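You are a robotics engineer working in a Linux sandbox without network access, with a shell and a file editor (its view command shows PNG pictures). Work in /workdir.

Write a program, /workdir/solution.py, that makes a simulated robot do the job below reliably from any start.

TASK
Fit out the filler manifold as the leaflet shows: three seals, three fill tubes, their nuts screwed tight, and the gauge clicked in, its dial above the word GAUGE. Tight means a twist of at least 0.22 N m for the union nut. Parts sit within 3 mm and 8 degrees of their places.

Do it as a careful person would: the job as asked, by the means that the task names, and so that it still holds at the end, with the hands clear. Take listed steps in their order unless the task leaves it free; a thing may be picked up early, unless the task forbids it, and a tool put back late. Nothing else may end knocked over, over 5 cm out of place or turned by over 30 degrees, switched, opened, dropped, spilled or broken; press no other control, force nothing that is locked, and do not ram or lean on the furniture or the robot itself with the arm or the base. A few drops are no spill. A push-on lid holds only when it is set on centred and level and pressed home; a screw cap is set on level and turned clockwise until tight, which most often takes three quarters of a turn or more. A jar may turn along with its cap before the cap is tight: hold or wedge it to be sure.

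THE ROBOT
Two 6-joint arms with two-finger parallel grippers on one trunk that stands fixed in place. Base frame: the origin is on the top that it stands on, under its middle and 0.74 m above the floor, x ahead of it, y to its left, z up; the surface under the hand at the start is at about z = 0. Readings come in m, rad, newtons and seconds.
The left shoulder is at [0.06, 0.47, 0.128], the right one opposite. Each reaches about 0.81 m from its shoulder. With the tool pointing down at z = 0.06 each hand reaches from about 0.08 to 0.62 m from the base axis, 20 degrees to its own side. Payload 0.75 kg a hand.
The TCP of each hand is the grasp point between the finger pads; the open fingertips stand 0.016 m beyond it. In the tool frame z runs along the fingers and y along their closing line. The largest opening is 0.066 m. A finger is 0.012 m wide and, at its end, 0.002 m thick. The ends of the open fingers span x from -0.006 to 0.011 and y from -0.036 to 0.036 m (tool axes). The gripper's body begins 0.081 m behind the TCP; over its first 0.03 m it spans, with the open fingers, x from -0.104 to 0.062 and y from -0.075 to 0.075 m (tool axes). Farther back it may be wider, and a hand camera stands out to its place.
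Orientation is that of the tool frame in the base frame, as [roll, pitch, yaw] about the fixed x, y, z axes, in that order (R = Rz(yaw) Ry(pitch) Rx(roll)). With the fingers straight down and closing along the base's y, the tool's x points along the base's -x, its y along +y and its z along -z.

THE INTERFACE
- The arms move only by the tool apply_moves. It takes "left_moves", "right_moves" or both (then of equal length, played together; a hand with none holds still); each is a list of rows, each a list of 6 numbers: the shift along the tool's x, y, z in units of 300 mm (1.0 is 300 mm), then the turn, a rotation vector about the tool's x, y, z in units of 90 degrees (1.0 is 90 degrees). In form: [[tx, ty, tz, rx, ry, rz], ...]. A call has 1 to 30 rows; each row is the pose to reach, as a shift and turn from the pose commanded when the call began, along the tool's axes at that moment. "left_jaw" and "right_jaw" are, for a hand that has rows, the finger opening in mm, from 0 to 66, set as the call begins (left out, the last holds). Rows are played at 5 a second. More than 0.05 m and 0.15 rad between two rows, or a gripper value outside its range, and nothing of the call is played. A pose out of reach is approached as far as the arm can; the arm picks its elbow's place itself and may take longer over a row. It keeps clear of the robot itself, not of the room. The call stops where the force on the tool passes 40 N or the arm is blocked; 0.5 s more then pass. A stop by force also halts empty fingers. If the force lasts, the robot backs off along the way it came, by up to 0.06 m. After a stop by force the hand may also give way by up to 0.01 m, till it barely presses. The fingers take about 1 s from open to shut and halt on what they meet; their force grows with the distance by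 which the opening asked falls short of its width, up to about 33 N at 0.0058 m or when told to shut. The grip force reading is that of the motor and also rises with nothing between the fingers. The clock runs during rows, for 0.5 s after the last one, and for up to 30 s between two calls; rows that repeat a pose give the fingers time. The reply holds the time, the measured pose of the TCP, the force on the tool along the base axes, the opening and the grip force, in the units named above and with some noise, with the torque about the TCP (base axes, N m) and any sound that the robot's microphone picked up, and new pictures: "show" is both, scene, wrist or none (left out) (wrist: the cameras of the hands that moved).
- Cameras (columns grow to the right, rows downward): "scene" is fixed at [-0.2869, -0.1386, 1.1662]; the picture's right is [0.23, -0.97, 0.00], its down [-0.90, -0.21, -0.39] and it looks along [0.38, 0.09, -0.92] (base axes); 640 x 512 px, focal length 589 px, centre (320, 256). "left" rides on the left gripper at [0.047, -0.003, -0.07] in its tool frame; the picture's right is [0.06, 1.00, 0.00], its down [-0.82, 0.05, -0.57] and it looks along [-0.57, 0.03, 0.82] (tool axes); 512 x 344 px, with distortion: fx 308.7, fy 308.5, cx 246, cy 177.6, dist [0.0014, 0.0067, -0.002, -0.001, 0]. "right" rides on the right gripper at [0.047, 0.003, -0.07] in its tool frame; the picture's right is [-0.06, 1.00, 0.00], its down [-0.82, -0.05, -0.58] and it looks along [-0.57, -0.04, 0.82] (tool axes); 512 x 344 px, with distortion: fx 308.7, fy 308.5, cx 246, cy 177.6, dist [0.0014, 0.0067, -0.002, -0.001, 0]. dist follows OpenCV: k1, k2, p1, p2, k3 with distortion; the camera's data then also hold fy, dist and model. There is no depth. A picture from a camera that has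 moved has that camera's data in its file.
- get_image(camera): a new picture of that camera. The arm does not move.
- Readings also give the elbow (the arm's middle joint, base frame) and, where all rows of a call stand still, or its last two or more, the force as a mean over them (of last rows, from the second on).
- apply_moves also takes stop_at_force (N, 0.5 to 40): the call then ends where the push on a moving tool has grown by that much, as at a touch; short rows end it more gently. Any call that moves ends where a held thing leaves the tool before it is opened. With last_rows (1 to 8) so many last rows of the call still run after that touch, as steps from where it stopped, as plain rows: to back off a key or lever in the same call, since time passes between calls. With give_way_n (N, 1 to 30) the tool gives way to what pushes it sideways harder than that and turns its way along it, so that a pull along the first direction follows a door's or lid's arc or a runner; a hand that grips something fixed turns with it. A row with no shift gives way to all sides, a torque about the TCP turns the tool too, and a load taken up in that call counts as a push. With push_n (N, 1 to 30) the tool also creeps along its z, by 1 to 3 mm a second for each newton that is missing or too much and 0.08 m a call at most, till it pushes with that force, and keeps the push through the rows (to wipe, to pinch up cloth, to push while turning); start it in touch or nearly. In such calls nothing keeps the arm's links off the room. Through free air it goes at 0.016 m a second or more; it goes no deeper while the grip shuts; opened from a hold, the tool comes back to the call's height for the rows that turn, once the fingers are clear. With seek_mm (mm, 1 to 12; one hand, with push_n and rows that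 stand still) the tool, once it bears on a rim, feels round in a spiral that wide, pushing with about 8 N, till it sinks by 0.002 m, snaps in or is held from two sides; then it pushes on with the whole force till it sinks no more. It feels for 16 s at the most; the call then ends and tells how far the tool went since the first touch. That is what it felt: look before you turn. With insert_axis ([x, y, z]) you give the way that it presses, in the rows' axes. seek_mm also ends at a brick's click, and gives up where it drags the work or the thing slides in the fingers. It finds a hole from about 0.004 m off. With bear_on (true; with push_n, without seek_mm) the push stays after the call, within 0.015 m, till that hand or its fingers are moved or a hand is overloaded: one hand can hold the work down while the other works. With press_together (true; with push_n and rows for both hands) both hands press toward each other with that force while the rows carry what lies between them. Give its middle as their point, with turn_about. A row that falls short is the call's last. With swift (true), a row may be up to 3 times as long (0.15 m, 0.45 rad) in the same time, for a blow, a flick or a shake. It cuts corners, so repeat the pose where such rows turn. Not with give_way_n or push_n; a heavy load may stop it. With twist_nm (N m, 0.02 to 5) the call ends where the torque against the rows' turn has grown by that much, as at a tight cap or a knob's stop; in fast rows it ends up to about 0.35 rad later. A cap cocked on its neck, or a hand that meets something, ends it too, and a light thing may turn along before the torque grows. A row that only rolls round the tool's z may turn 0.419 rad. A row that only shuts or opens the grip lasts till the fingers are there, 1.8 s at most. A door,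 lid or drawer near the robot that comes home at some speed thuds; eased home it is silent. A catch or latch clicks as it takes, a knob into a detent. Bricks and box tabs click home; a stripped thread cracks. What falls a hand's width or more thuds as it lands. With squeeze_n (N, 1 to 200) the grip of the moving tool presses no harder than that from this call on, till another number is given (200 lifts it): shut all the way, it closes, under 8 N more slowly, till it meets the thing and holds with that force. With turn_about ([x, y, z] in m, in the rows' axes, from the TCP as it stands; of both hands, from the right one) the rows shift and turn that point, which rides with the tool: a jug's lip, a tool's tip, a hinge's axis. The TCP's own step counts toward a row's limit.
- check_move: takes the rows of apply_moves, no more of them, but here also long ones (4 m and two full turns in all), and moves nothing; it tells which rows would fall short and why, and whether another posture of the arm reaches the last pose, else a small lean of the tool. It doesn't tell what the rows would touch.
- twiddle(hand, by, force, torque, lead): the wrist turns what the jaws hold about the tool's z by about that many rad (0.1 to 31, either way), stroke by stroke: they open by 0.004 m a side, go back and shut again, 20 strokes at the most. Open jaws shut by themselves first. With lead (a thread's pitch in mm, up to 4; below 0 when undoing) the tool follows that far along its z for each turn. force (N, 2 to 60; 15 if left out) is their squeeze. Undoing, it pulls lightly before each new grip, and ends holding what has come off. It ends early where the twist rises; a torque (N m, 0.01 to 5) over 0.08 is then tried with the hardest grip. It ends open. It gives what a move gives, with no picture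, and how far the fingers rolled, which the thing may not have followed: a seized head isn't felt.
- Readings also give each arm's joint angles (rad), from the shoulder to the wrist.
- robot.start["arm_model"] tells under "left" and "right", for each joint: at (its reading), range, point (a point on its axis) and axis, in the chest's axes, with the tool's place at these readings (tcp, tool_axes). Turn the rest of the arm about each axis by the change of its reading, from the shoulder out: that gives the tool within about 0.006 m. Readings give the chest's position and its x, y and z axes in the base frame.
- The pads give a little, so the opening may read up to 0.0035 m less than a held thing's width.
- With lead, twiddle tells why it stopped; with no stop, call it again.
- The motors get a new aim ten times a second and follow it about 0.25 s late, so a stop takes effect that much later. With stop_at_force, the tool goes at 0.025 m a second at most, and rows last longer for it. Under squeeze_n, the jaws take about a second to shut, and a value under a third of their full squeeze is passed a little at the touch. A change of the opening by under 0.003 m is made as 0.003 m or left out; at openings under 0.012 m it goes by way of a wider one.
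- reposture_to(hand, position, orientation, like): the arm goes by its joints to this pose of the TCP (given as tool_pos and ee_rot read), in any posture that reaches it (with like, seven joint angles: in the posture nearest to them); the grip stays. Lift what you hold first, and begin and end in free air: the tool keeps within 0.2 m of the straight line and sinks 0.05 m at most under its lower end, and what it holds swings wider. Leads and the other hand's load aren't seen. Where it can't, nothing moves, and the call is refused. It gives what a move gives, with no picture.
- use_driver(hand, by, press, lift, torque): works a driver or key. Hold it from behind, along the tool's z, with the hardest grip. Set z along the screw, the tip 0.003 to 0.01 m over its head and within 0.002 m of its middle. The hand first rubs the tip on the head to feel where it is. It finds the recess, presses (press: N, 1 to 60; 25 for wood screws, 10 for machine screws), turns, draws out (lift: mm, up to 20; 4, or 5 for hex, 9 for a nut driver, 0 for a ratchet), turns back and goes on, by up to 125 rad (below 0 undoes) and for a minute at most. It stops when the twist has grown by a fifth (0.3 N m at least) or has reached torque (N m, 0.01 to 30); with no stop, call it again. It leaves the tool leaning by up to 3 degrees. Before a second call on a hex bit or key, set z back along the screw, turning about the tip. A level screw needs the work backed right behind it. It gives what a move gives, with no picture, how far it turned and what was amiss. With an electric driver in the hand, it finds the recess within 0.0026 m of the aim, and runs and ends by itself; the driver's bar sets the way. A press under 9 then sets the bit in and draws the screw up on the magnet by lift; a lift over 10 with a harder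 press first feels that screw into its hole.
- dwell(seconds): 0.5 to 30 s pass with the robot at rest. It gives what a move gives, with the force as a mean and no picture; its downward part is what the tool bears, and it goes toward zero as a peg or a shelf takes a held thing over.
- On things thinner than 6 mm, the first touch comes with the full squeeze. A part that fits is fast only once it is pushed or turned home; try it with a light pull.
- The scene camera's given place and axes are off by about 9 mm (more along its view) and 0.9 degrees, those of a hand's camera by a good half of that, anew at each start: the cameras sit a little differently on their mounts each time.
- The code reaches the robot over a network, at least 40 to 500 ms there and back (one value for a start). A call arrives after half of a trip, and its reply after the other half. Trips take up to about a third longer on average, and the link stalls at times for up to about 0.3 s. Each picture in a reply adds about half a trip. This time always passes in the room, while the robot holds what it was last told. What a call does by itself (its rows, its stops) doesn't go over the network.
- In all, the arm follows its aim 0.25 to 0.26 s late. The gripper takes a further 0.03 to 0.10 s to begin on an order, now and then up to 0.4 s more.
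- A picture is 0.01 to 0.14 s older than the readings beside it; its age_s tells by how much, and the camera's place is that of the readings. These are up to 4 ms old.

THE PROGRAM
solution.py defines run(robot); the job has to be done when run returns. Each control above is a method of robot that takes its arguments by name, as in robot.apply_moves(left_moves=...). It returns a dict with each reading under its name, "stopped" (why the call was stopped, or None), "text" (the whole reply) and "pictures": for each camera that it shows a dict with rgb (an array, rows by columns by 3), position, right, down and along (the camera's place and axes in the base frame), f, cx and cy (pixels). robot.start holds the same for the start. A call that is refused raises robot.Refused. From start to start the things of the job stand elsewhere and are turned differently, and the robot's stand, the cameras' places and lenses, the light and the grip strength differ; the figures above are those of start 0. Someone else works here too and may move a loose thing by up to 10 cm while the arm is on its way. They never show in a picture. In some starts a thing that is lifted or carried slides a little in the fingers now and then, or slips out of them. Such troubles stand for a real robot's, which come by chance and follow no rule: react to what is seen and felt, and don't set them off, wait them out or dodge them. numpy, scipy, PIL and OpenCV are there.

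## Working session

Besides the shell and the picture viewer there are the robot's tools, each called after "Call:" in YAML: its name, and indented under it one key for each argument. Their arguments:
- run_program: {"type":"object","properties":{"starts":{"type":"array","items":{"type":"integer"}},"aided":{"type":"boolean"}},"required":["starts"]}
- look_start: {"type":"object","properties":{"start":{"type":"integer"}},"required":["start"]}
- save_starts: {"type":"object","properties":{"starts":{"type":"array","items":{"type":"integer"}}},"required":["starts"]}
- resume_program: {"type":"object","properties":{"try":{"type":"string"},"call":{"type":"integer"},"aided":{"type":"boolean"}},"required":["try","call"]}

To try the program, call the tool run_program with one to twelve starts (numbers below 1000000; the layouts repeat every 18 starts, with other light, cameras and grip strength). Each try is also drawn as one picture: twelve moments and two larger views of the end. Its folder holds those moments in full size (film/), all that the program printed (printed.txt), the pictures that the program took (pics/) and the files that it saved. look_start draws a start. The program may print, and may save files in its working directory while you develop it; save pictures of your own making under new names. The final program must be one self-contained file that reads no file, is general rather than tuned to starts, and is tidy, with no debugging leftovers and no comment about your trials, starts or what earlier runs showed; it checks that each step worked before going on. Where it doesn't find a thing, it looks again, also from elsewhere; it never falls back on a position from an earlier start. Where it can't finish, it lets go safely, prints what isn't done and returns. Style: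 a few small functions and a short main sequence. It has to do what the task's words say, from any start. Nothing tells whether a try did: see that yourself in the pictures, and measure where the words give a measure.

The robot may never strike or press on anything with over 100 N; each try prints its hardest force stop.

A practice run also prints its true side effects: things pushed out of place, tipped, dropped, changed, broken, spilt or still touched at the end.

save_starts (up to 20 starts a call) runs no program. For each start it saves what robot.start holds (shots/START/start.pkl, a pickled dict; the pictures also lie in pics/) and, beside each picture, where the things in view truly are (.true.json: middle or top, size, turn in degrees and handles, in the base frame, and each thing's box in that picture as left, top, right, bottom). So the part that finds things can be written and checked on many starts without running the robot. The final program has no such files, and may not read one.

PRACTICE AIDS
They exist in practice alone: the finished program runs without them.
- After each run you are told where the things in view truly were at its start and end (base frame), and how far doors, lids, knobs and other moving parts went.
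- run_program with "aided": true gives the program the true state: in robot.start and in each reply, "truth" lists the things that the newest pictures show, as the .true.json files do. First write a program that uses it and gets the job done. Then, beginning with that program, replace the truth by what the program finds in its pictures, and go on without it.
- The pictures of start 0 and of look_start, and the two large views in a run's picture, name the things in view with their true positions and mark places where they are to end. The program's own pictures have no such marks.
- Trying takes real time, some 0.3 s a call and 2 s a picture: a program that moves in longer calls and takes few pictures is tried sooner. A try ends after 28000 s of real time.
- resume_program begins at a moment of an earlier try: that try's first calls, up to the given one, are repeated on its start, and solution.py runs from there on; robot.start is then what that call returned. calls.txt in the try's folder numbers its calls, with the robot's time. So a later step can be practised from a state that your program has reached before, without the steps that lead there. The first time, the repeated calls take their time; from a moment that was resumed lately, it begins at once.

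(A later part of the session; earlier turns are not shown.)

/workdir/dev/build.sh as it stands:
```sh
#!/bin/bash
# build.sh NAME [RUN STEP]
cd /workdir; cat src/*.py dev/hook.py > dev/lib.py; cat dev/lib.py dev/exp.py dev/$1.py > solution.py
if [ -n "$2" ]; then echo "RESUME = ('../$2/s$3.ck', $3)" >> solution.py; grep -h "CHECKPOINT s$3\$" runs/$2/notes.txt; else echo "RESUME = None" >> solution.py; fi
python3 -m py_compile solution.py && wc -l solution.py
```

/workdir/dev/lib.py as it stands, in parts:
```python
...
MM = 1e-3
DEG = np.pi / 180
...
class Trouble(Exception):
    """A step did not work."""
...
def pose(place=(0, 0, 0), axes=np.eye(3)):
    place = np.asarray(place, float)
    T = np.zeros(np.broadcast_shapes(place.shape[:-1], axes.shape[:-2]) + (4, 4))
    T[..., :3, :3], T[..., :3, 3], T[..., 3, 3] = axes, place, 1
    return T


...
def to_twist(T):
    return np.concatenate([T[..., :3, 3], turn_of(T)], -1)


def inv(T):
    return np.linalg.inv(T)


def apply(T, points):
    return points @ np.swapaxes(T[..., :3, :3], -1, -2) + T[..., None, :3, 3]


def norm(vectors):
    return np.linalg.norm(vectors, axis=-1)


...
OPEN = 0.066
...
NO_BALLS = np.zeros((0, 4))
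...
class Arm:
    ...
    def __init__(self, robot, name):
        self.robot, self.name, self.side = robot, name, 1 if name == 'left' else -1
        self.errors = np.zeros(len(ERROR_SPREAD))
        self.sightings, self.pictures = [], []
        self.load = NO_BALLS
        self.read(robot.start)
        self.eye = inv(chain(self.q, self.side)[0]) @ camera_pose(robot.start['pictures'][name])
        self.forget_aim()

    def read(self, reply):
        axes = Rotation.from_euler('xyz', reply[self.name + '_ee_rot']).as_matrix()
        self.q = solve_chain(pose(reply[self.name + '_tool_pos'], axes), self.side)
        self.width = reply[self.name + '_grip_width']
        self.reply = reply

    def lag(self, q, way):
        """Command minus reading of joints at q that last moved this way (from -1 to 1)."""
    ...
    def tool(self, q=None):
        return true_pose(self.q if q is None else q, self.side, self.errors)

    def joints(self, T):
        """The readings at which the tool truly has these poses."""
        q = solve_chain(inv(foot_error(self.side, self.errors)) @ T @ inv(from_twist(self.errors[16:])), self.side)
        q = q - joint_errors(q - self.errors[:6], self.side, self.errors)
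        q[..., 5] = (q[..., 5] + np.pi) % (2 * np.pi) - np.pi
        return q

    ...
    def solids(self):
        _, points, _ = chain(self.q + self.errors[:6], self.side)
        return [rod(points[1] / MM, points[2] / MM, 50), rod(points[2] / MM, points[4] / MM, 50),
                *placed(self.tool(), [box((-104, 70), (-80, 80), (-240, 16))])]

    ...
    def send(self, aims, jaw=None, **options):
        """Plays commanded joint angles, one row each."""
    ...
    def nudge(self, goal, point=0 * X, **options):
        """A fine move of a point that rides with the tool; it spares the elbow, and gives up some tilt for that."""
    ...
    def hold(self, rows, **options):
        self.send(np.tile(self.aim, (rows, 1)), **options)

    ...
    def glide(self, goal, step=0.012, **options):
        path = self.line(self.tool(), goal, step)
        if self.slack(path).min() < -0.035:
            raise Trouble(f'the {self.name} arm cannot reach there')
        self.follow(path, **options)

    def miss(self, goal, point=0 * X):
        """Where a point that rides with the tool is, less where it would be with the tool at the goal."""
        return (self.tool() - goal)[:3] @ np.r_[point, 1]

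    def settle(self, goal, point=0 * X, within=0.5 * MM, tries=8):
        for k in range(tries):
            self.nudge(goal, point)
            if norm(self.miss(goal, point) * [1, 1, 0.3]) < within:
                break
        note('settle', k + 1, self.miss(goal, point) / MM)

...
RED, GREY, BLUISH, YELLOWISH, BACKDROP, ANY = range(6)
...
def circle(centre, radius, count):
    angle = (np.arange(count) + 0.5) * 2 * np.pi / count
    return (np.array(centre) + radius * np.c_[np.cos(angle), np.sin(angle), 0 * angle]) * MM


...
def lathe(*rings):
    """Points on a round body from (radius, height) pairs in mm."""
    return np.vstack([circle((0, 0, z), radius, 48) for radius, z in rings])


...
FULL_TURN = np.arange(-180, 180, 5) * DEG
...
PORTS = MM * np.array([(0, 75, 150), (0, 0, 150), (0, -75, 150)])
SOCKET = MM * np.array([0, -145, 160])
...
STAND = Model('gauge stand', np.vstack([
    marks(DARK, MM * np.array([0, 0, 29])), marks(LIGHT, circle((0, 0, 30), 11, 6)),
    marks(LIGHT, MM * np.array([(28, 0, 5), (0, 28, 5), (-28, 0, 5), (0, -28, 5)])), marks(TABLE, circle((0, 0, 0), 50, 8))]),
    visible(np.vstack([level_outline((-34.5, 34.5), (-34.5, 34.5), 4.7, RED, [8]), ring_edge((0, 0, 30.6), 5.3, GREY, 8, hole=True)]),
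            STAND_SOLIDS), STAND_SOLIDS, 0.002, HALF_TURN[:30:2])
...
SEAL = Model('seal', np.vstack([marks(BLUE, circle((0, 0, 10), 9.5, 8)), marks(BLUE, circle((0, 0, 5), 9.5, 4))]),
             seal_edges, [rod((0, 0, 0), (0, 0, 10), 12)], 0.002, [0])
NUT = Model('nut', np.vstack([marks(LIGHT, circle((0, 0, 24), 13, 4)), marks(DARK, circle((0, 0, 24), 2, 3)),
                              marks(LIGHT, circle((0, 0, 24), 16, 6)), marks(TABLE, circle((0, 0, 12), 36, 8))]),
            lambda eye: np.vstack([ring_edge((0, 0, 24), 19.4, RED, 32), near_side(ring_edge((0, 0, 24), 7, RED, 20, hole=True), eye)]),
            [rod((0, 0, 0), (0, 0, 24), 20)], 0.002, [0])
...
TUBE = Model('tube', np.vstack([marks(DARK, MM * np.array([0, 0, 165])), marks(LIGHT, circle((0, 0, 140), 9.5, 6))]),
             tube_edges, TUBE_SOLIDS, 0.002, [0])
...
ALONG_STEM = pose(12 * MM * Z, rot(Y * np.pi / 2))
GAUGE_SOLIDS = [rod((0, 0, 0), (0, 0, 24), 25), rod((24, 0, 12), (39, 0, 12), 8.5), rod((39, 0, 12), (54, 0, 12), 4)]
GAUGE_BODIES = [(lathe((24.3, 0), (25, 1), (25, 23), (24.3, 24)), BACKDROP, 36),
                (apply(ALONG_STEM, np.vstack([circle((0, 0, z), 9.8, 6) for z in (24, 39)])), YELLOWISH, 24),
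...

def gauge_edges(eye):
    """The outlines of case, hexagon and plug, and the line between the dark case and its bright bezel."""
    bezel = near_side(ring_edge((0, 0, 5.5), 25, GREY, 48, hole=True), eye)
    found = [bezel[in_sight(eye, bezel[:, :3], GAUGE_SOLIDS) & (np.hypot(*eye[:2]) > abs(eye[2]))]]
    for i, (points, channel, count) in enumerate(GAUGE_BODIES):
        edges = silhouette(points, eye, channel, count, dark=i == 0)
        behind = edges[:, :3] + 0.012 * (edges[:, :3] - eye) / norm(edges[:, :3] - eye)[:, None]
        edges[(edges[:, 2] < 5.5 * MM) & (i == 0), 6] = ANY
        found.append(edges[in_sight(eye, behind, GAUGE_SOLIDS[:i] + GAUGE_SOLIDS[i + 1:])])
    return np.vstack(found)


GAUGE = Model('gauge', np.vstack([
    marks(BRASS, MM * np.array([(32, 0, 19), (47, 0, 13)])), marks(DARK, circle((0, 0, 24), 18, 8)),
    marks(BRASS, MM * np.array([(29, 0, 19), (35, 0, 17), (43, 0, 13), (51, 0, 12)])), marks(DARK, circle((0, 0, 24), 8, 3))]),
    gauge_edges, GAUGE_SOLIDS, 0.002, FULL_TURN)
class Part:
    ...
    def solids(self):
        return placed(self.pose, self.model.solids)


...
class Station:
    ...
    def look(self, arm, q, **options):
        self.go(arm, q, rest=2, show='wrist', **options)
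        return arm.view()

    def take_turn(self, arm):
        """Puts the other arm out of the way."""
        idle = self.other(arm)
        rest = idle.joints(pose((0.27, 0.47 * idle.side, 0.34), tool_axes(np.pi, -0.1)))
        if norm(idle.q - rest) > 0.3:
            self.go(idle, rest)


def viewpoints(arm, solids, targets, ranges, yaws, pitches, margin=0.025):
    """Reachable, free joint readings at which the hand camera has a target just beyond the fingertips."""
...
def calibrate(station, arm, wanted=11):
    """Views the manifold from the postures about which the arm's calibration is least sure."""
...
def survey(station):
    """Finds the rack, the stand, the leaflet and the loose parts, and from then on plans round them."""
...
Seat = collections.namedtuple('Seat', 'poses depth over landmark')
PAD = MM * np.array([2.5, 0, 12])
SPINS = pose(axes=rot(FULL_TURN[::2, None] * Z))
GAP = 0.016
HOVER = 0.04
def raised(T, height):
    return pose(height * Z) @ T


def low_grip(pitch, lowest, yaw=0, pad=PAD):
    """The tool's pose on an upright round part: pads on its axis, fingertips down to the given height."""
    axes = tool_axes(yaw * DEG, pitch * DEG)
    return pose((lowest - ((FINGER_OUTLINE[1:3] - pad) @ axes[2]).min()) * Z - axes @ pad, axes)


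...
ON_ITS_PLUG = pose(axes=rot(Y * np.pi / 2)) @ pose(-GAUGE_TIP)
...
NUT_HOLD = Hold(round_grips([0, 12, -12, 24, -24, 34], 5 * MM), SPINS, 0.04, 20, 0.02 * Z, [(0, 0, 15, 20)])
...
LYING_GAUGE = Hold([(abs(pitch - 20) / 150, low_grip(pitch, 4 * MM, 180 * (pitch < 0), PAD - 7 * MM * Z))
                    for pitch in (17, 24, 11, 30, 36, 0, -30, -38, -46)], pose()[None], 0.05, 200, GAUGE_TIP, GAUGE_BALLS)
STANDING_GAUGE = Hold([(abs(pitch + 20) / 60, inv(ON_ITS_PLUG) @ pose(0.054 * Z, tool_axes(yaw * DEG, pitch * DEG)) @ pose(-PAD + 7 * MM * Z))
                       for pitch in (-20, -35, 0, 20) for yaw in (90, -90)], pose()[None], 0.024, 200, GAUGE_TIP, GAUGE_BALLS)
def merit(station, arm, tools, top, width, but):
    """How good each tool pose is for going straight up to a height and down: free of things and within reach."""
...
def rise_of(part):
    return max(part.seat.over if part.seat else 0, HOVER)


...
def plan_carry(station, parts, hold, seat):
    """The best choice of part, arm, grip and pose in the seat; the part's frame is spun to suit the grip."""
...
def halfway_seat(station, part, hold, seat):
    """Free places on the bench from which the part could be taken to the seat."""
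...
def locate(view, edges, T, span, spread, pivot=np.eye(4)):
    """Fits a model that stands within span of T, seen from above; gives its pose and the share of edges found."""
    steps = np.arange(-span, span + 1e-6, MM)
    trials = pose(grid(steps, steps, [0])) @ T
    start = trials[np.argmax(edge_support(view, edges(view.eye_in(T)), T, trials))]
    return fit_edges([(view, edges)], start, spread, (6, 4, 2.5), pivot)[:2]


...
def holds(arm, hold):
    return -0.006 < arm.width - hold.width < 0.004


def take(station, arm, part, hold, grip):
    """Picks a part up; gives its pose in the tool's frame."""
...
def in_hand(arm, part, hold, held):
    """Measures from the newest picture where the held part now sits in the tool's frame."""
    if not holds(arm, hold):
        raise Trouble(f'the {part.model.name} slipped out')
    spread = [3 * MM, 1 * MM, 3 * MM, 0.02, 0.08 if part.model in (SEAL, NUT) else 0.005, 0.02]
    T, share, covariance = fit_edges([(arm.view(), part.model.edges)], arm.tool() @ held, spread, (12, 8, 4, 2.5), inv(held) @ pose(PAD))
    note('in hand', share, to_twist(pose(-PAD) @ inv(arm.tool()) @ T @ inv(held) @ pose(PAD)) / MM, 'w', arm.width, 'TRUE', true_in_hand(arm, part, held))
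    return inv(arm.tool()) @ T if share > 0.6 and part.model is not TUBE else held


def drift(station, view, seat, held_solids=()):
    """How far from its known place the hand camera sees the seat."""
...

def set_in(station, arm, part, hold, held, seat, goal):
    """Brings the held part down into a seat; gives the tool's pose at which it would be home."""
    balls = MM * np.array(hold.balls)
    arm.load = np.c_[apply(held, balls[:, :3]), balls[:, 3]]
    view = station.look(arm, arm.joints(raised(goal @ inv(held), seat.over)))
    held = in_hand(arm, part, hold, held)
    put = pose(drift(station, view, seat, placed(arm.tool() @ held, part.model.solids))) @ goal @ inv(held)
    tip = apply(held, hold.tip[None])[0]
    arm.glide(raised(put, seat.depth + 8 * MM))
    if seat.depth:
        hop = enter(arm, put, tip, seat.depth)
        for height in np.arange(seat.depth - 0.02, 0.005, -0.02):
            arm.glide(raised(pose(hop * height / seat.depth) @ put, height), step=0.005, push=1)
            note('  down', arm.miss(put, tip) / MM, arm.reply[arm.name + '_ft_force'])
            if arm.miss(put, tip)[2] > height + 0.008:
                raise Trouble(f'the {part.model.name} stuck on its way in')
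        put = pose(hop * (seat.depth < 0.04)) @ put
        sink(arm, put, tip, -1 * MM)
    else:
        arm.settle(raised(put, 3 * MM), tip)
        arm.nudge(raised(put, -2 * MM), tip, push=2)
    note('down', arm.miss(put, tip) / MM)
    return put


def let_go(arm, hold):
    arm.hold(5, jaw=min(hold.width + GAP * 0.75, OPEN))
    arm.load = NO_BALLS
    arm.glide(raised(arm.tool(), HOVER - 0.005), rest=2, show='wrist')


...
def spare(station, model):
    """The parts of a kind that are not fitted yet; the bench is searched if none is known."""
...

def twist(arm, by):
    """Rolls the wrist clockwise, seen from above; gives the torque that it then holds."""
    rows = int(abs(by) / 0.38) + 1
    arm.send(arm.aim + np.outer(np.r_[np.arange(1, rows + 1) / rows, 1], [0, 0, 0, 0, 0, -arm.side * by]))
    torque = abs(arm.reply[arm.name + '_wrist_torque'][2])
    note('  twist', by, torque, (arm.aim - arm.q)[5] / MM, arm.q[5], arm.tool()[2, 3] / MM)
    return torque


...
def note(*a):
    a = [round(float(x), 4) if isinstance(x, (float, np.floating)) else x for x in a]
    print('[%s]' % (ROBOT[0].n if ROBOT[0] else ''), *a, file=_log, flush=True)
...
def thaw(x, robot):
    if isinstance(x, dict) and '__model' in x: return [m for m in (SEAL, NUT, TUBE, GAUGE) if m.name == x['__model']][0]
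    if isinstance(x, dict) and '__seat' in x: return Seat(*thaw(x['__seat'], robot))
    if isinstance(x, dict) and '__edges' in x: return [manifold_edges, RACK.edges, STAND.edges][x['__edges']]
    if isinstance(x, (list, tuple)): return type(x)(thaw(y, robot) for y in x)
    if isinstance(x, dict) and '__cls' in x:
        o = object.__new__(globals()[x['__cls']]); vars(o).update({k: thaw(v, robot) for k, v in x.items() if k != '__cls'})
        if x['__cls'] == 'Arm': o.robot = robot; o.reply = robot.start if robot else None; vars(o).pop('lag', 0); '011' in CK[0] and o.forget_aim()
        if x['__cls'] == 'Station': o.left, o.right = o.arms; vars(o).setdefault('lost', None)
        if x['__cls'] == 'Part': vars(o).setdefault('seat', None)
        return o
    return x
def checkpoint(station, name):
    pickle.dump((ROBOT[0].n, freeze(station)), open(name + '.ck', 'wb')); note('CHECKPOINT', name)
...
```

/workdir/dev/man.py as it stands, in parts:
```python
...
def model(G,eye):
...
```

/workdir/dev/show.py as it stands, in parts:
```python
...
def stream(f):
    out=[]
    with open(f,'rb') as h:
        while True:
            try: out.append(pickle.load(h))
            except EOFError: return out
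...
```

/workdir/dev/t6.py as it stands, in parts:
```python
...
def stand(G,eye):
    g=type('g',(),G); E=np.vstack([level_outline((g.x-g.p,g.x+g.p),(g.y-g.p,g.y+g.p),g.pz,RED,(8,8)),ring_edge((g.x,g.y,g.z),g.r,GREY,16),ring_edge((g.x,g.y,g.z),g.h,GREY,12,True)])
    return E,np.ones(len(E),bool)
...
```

```bash
cd /workdir; python3 - <<'E'
import sys; sys.path.insert(0,'dev')
from show import *
c={n:r for n,_,_,r in stream('runs/024_start0/calls.pkl')}
print([k for k in c[377] if 'left' not in k and 'right' not in k], repr(c[377].get('heard')))
p='src/d_models.py'; s=open(p).read()
a=s.index('GAUGE_BODIES ='); b=s.index('def gauge_edges')
s=s[:a]+'''GAUGE_BODIES = [(lathe((25.2, 0), (25.2, 5.5), (24.9, 23.2), (24.2, 24)), BACKDROP, 48),
                (apply(ALONG_STEM, np.vstack([circle((0, 0, z), 9.8, 6) for z in (23, 39)])[:, [1, 0, 2]]), YELLOWISH, 30),
                (apply(ALONG_STEM, lathe((4, 39), (4, 52), (2.6, 54))), YELLOWISH, 24)]


'''+s[b:]
open(p,'w').write(s)

p='src/b_arm.py'; s=open(p).read()
s=s.replace("        self.load = NO_BALLS\n        self.read","        self.load, self.heard = NO_BALLS, ''\n        self.read")
s=s.replace("        self.reply = reply\n","        self.reply = reply\n        self.heard += str(reply.get('heard', ''))\n")
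open(p,'w').write(s)

p='dev/hook.py'; s=open(p).read()
s=s.replace("vars(o).pop('lag', 0);","vars(o).pop('lag', 0); o.heard = '';")
open(p,'w').write(s)

p='src/g_handle.py'; s=open(p).read()
a=s.index('def let_go')
s=s[:a]+'''def let_go(station, arm, part, hold):
    station.parts.append(part)
    arm.load = NO_BALLS
    arm.hold(5, jaw=min(hold.width + GAP * 0.75, OPEN))
    arm.glide(raised(arm.tool(), HOVER - 0.005), rest=2, show='wrist')


def put_back(station, arm, part, hold, held, height):
    """Draws a part up to a height and returns it to where it was taken."""
    arm.glide(raised(arm.tool(), max(height - (arm.tool() @ held)[2, 3], 0)), step=0.006)
    seat = part.seat or Seat(part.pose[None], 0, HOVER, None)
    bring(station, arm, hold, held, seat, part.pose)
    set_in(station, arm, part, hold, held, seat, part.pose)
    let_go(station, arm, part, hold)


def carry(station, parts, hold, seat, finish=None):
    """Takes one of the parts to the seat, and gives it and the arm, which ends just above it."""
    plan = plan_carry(station, parts, hold, seat)
    if plan is None:
        halfway = halfway_seat(station, parts[0], hold, seat)
        if plan_carry(station, parts, hold, halfway) is None:
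            raise Trouble(f'no arm can take the {parts[0].model.name}')
        carry(station, parts, hold, halfway)[0].seat = None
        return carry(station, parts, hold, seat, finish)
    part, arm, grip, goal = plan
    held, clear = take(station, arm, part, hold, grip), part.pose[2, 3] + rise_of(part)
    try:
        arm.glide(raised(arm.tool(), rise_of(part)), rest=2, show='wrist')
        held = in_hand(arm, part, hold, held)
        bring(station, arm, hold, held, seat, goal)
        clear = goal[2, 3] + seat.over
        put = set_in(station, arm, part, hold, held, seat, goal)
        if finish:
            finish(arm, put)
    except Trouble as trouble:
        note('carry trouble', trouble, arm.width)
        station.lost = arm.tool()[:3, 3]
        arm.hold(4)
        if holds(arm, hold):
            put_back(station, arm, part, hold, held, clear)
        arm.load = NO_BALLS
        raise
    part.pose, part.seat = goal, seat
    let_go(station, arm, part, hold)
    return part, arm


'''
s=s.replace('''def set_in(station, arm, part, hold, held, seat, goal):
    """Brings the held part down into a seat; gives the tool's pose at which it would be home."""
    balls = MM * np.array(hold.balls)
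    arm.load = np.c_[apply(held, balls[:, :3]), balls[:, 3]]
    view = station.look(arm, arm.joints(raised(goal @ inv(held), seat.over)))
    held = in_hand(arm, part, hold, held)
    put = pose(drift(station, view, seat, placed''','''def bring(station, arm, hold, held, seat, goal):
    """Carries the held part to where its way into the seat begins."""
    balls = MM * np.array(hold.balls)
    arm.load = np.c_[apply(held, balls[:, :3]), balls[:, 3]]
    station.look(arm, arm.joints(raised(goal @ inv(held), seat.over)))


def set_in(station, arm, part, hold, held, seat, goal):
    """Lowers the held part into the seat below it; gives the tool's pose at which it would be home."""
    held = in_hand(arm, part, hold, held)
    put = pose(drift(station, arm.view(), seat, placed''')
s=s.replace("0.08 if part.model in (SEAL, NUT) else 0.005","0.005 if part.model is TUBE else 0.05")
s=s.replace("share > 0.6 and part.model is not TUBE","share > 0.45 and part.model is not TUBE")
open(p,'w').write(s)
p='src/h_job.py'; s=open(p).read()
open(p,'w').write(s[:s.index('def twist')])
E
cat >> src/h_job.py <<'E'
def twist(arm, by):
    """Rolls the wrist clockwise, seen from above; gives the torque that it then holds."""
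    rows = int(abs(by) / 0.38) + 1
    arm.send(arm.aim + np.outer(np.r_[np.arange(1, rows + 1) / rows, 1], [0, 0, 0, 0, 0, -arm.side * by]))
    return abs(arm.reply[arm.name + '_wrist_torque'][2])


def stroke(arm, grip, squeeze, limit, stride):
    """Grips the nut and turns it to the wrist's end or to a torque; gives the turn and the torque, with open jaws."""
    arm.settle(grip, PAD * Z, 0.8 * MM, 5)
    arm.hold(7, jaw=0, squeeze_n=squeeze)
    if not holds(arm, NUT_HOLD):
        raise Trouble('the fingers missed the nut')
    arm.nudge(raised(arm.tool(), -MM), PAD * Z, push=2)
    first, torque, log = arm.q[5], 0, []
    while torque < limit and (left := 2.75 + arm.q[5] * arm.side) > 0.3 and len(log) < 16:
        torque = twist(arm, min(stride if torque < 0.15 else stride / 2.5, left))
        log.append(torque)
    arm.send(np.r_[arm.aim[:5], arm.q[5]][None])
    arm.hold(4, jaw=0.054)
    note('stroke', abs(arm.q[5] - first), log)
    return abs(arm.q[5] - first), torque


def tighten_nut(station, port):
    """Runs the nut down with a light grip that slips at the stop, then tightens it with a firm one."""
    nut = min((part for part in station.parts if part.model is NUT), key=lambda part: norm(part.pose[:3, 3] - apply(station.manifold, port[None])))
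    tools = nut.pose @ SPINS @ low_grip(0, 4 * MM, pad=PAD * [0.3, 0, 1])
    arm = max(station.arms, key=lambda arm: np.median(merit(station, arm, tools, HOVER, 0.054, nut)))
    grip = tools[np.argmin(np.abs(arm.joints(tools)[:, 5] - 2.65 * arm.side))]
    station.take_turn(arm)
    view = station.look(arm, arm.joints(raised(grip, HOVER)), jaw=0.054)
    grip = pose(drift(station, view, nut.seat)) @ grip
    arm.glide(raised(grip, 0.008))
    turned, snug = 0, False
    for _ in range(10):
        turn, torque = stroke(arm, raised(grip, -min(turned / np.pi, 6) * MM), *((200, 0.42, 0.09) if snug else (18, 0.2, 1.3)))
        turned += turn
        if snug and torque >= 0.42:
            break
        snug = torque >= 0.2
        for _ in range(2):
            twist(arm, -turn / 2)
    else:
        raise Trouble('the nut did not get tight')
    note('tight', turned / 2 / np.pi, torque)
    arm.glide(raised(arm.tool(), HOVER + 0.01), rest=2, show='wrist')
    arm.view()


def click_in(arm, put):
    """Presses the plug home, harder each time; without a sound of the catch, a light pull has to show that it holds."""
    for force in (10, 16, 22, 28, 34, 0):
        if 'snap' in arm.heard or 'click' in arm.heard:
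            return arm.nudge(arm.tool(), PAD, push=0)
        arm.nudge(arm.tool(), PAD, push=force, rest=3)
        note('press', force, arm.miss(put, PAD) / MM, arm.reply[arm.name + '_ft_force'])
    low = arm.tool()
    for _ in range(2):
        arm.nudge(raised(arm.tool(), 2.5 * MM), PAD, push=0)
    if arm.miss(low, PAD)[2] > 2 * MM or arm.miss(put, PAD)[2] > 3 * MM:
        raise Trouble('the gauge did not click in')


def stand_seat(station):
    """Looks at the gauge's stand from close by."""
    arm = station.right
    options = viewpoints(arm, station.solids(arm), [station.stand[:3, 3]], (0.2, 0.25), FULL_TURN[::6], np.array([0, 15, 30]) * DEG)
    station.take_turn(arm)
    view = station.look(arm, options[np.argmin(norm(options - arm.q))], jaw=OPEN)
    T, share = locate(view, STAND.edges, station.stand, 0.006, [3 * MM, 3 * MM, MM, 1e-3, 1e-3, 0.05])
    note('stand', share, to_twist(inv(station.stand) @ T) / MM)
    station.stand = T if share > 0.5 else station.stand
    return Seat(station.stand @ pose(15.6 * MM * Z) @ SPINS @ ON_ITS_PLUG, 0.015, HOVER, None)


def fit_gauge(station):
    """Stands the gauge up in its stand, takes it again from above and clicks it in with its dial to the front."""
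    gauges = spare(station, GAUGE)
    if gauges[0].seat is None:
        gauges = [carry(station, gauges, LYING_GAUGE, stand_seat(station))[0]]
        checkpoint(station, 'stood')
    socket = Seat((station.manifold @ pose(SOCKET - 0.0135 * Z) @ ON_ITS_PLUG)[None], 0.0135, HOVER, (manifold_edges, station.manifold))
    station.left.heard = station.right.heard = ''
    gauge, arm = carry(station, gauges, STANDING_GAUGE, socket, click_in)
    gauge.fitted = True


def back_off(station):
    for arm in station.arms:
        if arm.tool()[2, 3] < 0.3:
            with contextlib.suppress(Trouble):
                arm.glide(raised(arm.tool(), 0.03))


def attempt(station, step, *details):
    for tries_left in range(4, -1, -1):
        try:
            return step(station, *details)
        except Trouble as trouble:
            note('TROUBLE', step.__name__, trouble)
            back_off(station)
            if not tries_left:
                raise


def get_ready(station):
    for arm in station.arms:
        calibrate(station, arm)
    survey(station)


STEPS = [('finding the manifold and the parts', get_ready),
         *[(f'the seal of head {k + 1}', fit_seal, PORTS[k]) for k in (0, 2, 1)],
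         *[(f'the tube of head {k + 1}', fit_tube, PORTS[k]) for k in (2, 1, 0)],
         *[(f'{what} the nut of head {k + 1}', step, PORTS[k]) for k in (0, 2, 1) for what, step in (('setting', fit_nut), ('tightening', tighten_nut))],
         ('the gauge', fit_gauge)]


E
dev/build.sh full; python3 -c "import pyflakes" 2>&1; python3 - <<'E'
import sys; sys.path.insert(0,'/workdir/dev')
import lib; print(len(lib.STEPS))
E
cat > dev/names.py <<'E'
"""Reports global names used but not defined in solution.py."""
import ast, builtins, symtable, sys
src=open('/workdir/solution.py').read()
top=symtable.symtable(src,'s','exec'); defined={s.get_name() for s in top.get_symbols() if s.is_assigned() or s.is_imported() or s.is_namespace()}|set(dir(builtins))
used=set()
def walk(t):
    for s in t.get_symbols():
        if s.is_referenced() and (t is top or s.is_global()):
            used.add(s.get_name())
            if s.get_name() not in defined: print('UNDEFINED',s.get_name(),'in',t.get_name())
    for c in t.get_children(): walk(c)
walk(top)
if len(sys.argv)>1: print('unused',defined-used-set(dir(builtins)))
E
python3 dev/names.py; echo 'python3 dev/names.py' >> dev/build.sh
```

```text
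['stopped', 'text', 't', 'chest position', 'chest axes', 'heard', 'truth', 'pictures'] 'snap'
1573 solution.py
Traceback (most recent call last):
  File "<string>", line 1, in <module>
    import pyflakes
ModuleNotFoundError: No module named 'pyflakes'
14
```

Call:
run_program:
  starts: [1,2,3,4,5,6]
  aided: true

```text
start 1: the program ran to its end; ended at 1029 s after 442 calls; force stops 0; side effects: none; picture: runs/026_start1/film.png
truly, at the start (base frame, m): tube seal middle [0.011, 0.093, 0.005], turned -125.0 degrees; fill tube middle [0.135, 0.26, 0.089], turned -90.0 degrees; tube seal middle [0.059, 0.063, 0.005], turned 86.0 degrees; fill tube middle [0.2, 0.26, 0.089], turned -90.0 degrees; tube seal middle [0.296, 0.189, 0.005], turned -47.0 degrees; fill tube middle [0.265, 0.26, 0.089], turned -90.0 degrees; union nut middle [0.246, -0.269, 0.012], turned -145.0 degrees; union nut middle [0.139, -0.018, 0.012], turned -118.0 degrees; union nut middle [0.037, -0.169, 0.012], turned 139.0 degrees; pressure gauge middle [0.323, -0.131, 0.012], turned -63.0 degrees; leaflet middle [0.514, -0.374, 0.133], turned -89.0 degrees
truly, at the end (base frame, m): fill tube middle [0.21, 0.065, 0.105], turned -90.0 degrees; fill tube middle [0.21, -0.01, 0.106], turned -113.0 degrees; fill tube middle [0.21, -0.085, 0.105], turned -126.0 degrees; union nut middle [0.21, -0.085, 0.155], turned -147.0 degrees; union nut middle [0.139, -0.018, 0.012], turned -118.0 degrees; union nut middle [0.21, 0.065, 0.155], turned 92.0 degrees; pressure gauge middle [0.323, -0.131, 0.012], turned -63.0 degrees; leaflet middle [0.514, -0.374, 0.133], turned -89.0 degrees
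Not done: setting the nut of head 2 no arm can take the nut

start 2: the program ran to its end; ended at 1105 s after 423 calls; force stops 0; side effects: none; picture: runs/026_start2/film.png
truly, at the start (base frame, m): tube seal middle [0.081, 0.121, 0.005], turned -116.0 degrees; fill tube middle [0.135, 0.26, 0.089], turned -90.0 degrees; tube seal middle [0.38, 0.16, 0.005], turned -41.0 degrees; fill tube middle [0.2, 0.26, 0.089], turned -90.0 degrees; tube seal middle [0.012, 0.136, 0.005], turned -128.0 degrees; fill tube middle [0.265, 0.26, 0.089], turned -90.0 degrees; union nut middle [0.336, -0.156, 0.012], turned 70.0 degrees; union nut middle [0.36, 0.032, 0.012], turned -130.0 degrees; union nut middle [-0.001, -0.309, 0.012], turned -171.0 degrees; pressure gauge middle [0.111, -0.147, 0.012], turned -55.0 degrees; leaflet middle [0.489, -0.378, 0.133], turned -87.0 degrees
truly, at the end (base frame, m): tube seal middle [0.21, -0.01, 0.153], turned -103.0 degrees; fill tube middle [0.21, -0.01, 0.106], turned -112.0 degrees; tube seal middle [0.21, 0.065, 0.153], turned -70.0 degrees; fill tube middle [0.21, -0.086, 0.106], turned -73.0 degrees; fill tube middle [0.237, 0.315, 0.039], turned 98.0 degrees; union nut middle [0.336, -0.156, 0.012], turned 70.0 degrees; union nut middle [0.36, 0.032, 0.012], turned -130.0 degrees; union nut middle [-0.001, -0.309, 0.012], turned -171.0 degrees; pressure gauge middle [0.111, -0.147, 0.012], turned -55.0 degrees; leaflet middle [0.489, -0.378, 0.133], turned -87.0 degrees
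Not done: the tube of head 1 no tube was found

start 3: the program ran to its end; ended at 537 s after 178 calls; force stops 0; side effects: none; picture: runs/026_start3/film.png
truly, at the start (base frame, m): tube seal middle [0.107, -0.157, 0.005], turned 21.0 degrees; fill tube middle [0.135, 0.21, 0.089], turned -90.0 degrees; tube seal middle [0.345, -0.229, 0.005], turned -107.0 degrees; fill tube middle [0.2, 0.21, 0.089], turned -90.0 degrees; tube seal middle [0.316, -0.184, 0.005], turned -174.0 degrees; fill tube middle [0.265, 0.21, 0.089], turned -90.0 degrees; union nut middle [0.097, -0.326, 0.012], turned 42.0 degrees; union nut middle [0.23, -0.323, 0.012], turned -173.0 degrees; union nut middle [0.024, -0.185, 0.012], turned -65.0 degrees; pressure gauge middle [0.307, -0.47, 0.018], turned 96.0 degrees; leaflet middle [0.499, -0.355, 0.133], turned -88.0 degrees
truly, at the end (base frame, m): tube seal middle [0.21, -0.06, 0.153], turned 15.0 degrees; fill tube middle [0.135, 0.21, 0.089], turned -90.0 degrees; tube seal middle [0.21, -0.135, 0.153], turned -78.0 degrees; fill tube middle [0.2, 0.21, 0.089], turned -90.0 degrees; tube seal middle [0.211, 0.015, 0.153], turned -147.0 degrees; fill tube middle [0.265, 0.21, 0.089], turned -90.0 degrees; union nut middle [0.097, -0.326, 0.012], turned 42.0 degrees; union nut middle [0.23, -0.323, 0.012], turned -173.0 degrees; union nut middle [0.024, -0.185, 0.012], turned -65.0 degrees; pressure gauge middle [0.307, -0.47, 0.018], turned 96.0 degrees; leaflet middle [0.499, -0.355, 0.133], turned -88.0 degrees
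Not done: the tube of head 3 no tube was found

start 4: the program ran to its end; ended at 869 s after 297 calls; force stops 0; side effects: none; picture: runs/026_start4/film.png
truly, at the start (base frame, m): tube seal middle [0.363, 0.122, 0.005], turned -86.0 degrees; fill tube middle [0.135, 0.26, 0.089], turned -90.0 degrees; tube seal middle [0.361, 0.19, 0.005], turned -110.0 degrees; fill tube middle [0.2, 0.26, 0.089], turned -90.0 degrees; tube seal middle [0.275, 0.05, 0.005], turned 114.0 degrees; fill tube middle [0.265, 0.26, 0.089], turned -90.0 degrees; union nut middle [0.146, -0.319, 0.012], turned 142.0 degrees; union nut middle [0.111, -0.085, 0.012], turned 65.0 degrees; union nut middle [0.334, -0.109, 0.012], turned -98.0 degrees; pressure gauge middle [0.049, -0.264, 0.012], turned 169.0 degrees; leaflet middle [0.48, -0.407, 0.133], turned -92.0 degrees
truly, at the end (base frame, m): tube seal middle [0.21, 0.065, 0.153], turned -104.0 degrees; fill tube middle [0.135, 0.26, 0.089], turned -90.0 degrees; tube seal middle [0.21, -0.01, 0.153], turned -134.0 degrees; fill tube middle [0.2, 0.26, 0.089], turned -90.0 degrees; tube seal middle [0.21, -0.085, 0.153], turned 172.0 degrees; fill tube middle [0.266, 0.26, 0.089], turned -87.0 degrees; union nut middle [0.111, -0.085, 0.012], turned 65.0 degrees; union nut middle [0.334, -0.109, 0.012], turned -98.0 degrees; pressure gauge middle [0.049, -0.264, 0.012], turned 169.0 degrees; leaflet middle [0.48, -0.407, 0.133], turned -92.0 degrees
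Not done: the tube of head 3 the fingers missed the tube

start 5: the program ran to its end; ended at 1117 s after 461 calls; force stops 0; side effects: none; picture: runs/026_start5/film.png
truly, at the start (base frame, m): tube seal middle [0.174, 0.348, 0.005], turned -164.0 degrees; fill tube middle [0.085, 0.21, 0.089], turned -90.0 degrees; tube seal middle [0.28, 0.066, 0.005], turned 155.0 degrees; fill tube middle [0.15, 0.21, 0.089], turned -90.0 degrees; tube seal middle [0.141, -0.354, 0.005], turned 21.0 degrees; fill tube middle [0.215, 0.21, 0.089], turned -90.0 degrees; union nut middle [0.234, -0.298, 0.012], turned -96.0 degrees; union nut middle [-0.039, -0.264, 0.012], turned -86.0 degrees; union nut middle [0.351, -0.114, 0.012], turned 110.0 degrees; pressure gauge middle [0.037, -0.254, 0.012], turned -176.0 degrees; leaflet middle [0.423, -0.48, 0.133], turned -88.0 degrees
truly, at the end (base frame, m): fill tube middle [0.16, 0.015, 0.105], turned -86.0 degrees; fill tube middle [0.16, -0.061, 0.106], turned -90.0 degrees; fill tube middle [0.16, -0.135, 0.105], turned -118.0 degrees; union nut middle [0.16, -0.135, 0.155], turned -83.0 degrees; union nut middle [-0.039, -0.264, 0.012], turned -86.0 degrees; union nut middle [0.16, 0.015, 0.155], turned 109.0 degrees; pressure gauge middle [0.037, -0.254, 0.012], turned -176.0 degrees; leaflet middle [0.423, -0.48, 0.133], turned -88.0 degrees
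solution.py:1109: RuntimeWarning: invalid value encountered in arccos
  note('plan', part.model.name, best, arm.name, 'pitch', np.arccos(-(part.pose @ grip)[2, 2]) / DEG, arm.joints(part.pose @ grip), arm.joints(goal @ grip))
Not done: setting the nut of head 2 the nut is not where it was

start 6: the program ran to its end; ended at 332 s after 100 calls; force stops 0; side effects: none; picture: runs/026_start6/film.png
truly, at the start (base frame, m): tube seal middle [0.225, 0.19, 0.005], turned 21.0 degrees; fill tube middle [0.135, 0.26, 0.089], turned -90.0 degrees; tube seal middle [0.093, -0.041, 0.005], turned 106.0 degrees; fill tube middle [0.2, 0.26, 0.089], turned -90.0 degrees; tube seal middle [0.1, -0.223, 0.005], turned -170.0 degrees; fill tube middle [0.265, 0.26, 0.089], turned -90.0 degrees; union nut middle [0.082, -0.141, 0.012], turned 62.0 degrees; union nut middle [0.327, 0.054, 0.012], turned 61.0 degrees; union nut middle [0.33, -0.3, 0.012], turned -10.0 degrees; pressure gauge middle [0.285, -0.208, 0.015], turned -58.0 degrees; leaflet middle [0.509, -0.386, 0.133], turned -88.0 degrees
truly, at the end (base frame, m): tube seal middle [0.225, 0.19, 0.005], turned 21.0 degrees; fill tube middle [0.135, 0.26, 0.089], turned -90.0 degrees; tube seal middle [0.21, 0.065, 0.153], turned 126.0 degrees; fill tube middle [0.2, 0.26, 0.089], turned -90.0 degrees; tube seal middle [0.1, -0.223, 0.005], turned -170.0 degrees; fill tube middle [0.265, 0.26, 0.089], turned -90.0 degrees; union nut middle [0.082, -0.141, 0.012], turned 62.0 degrees; union nut middle [0.327, 0.054, 0.012], turned 61.0 degrees; union nut middle [0.33, -0.3, 0.012], turned -10.0 degrees; pressure gauge middle [0.285, -0.208, 0.015], turned -58.0 degrees; leaflet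 middle [0.509, -0.386, 0.133], turned -88.0 degrees
Not done: the seal of head 3 no arm can take the seal
```

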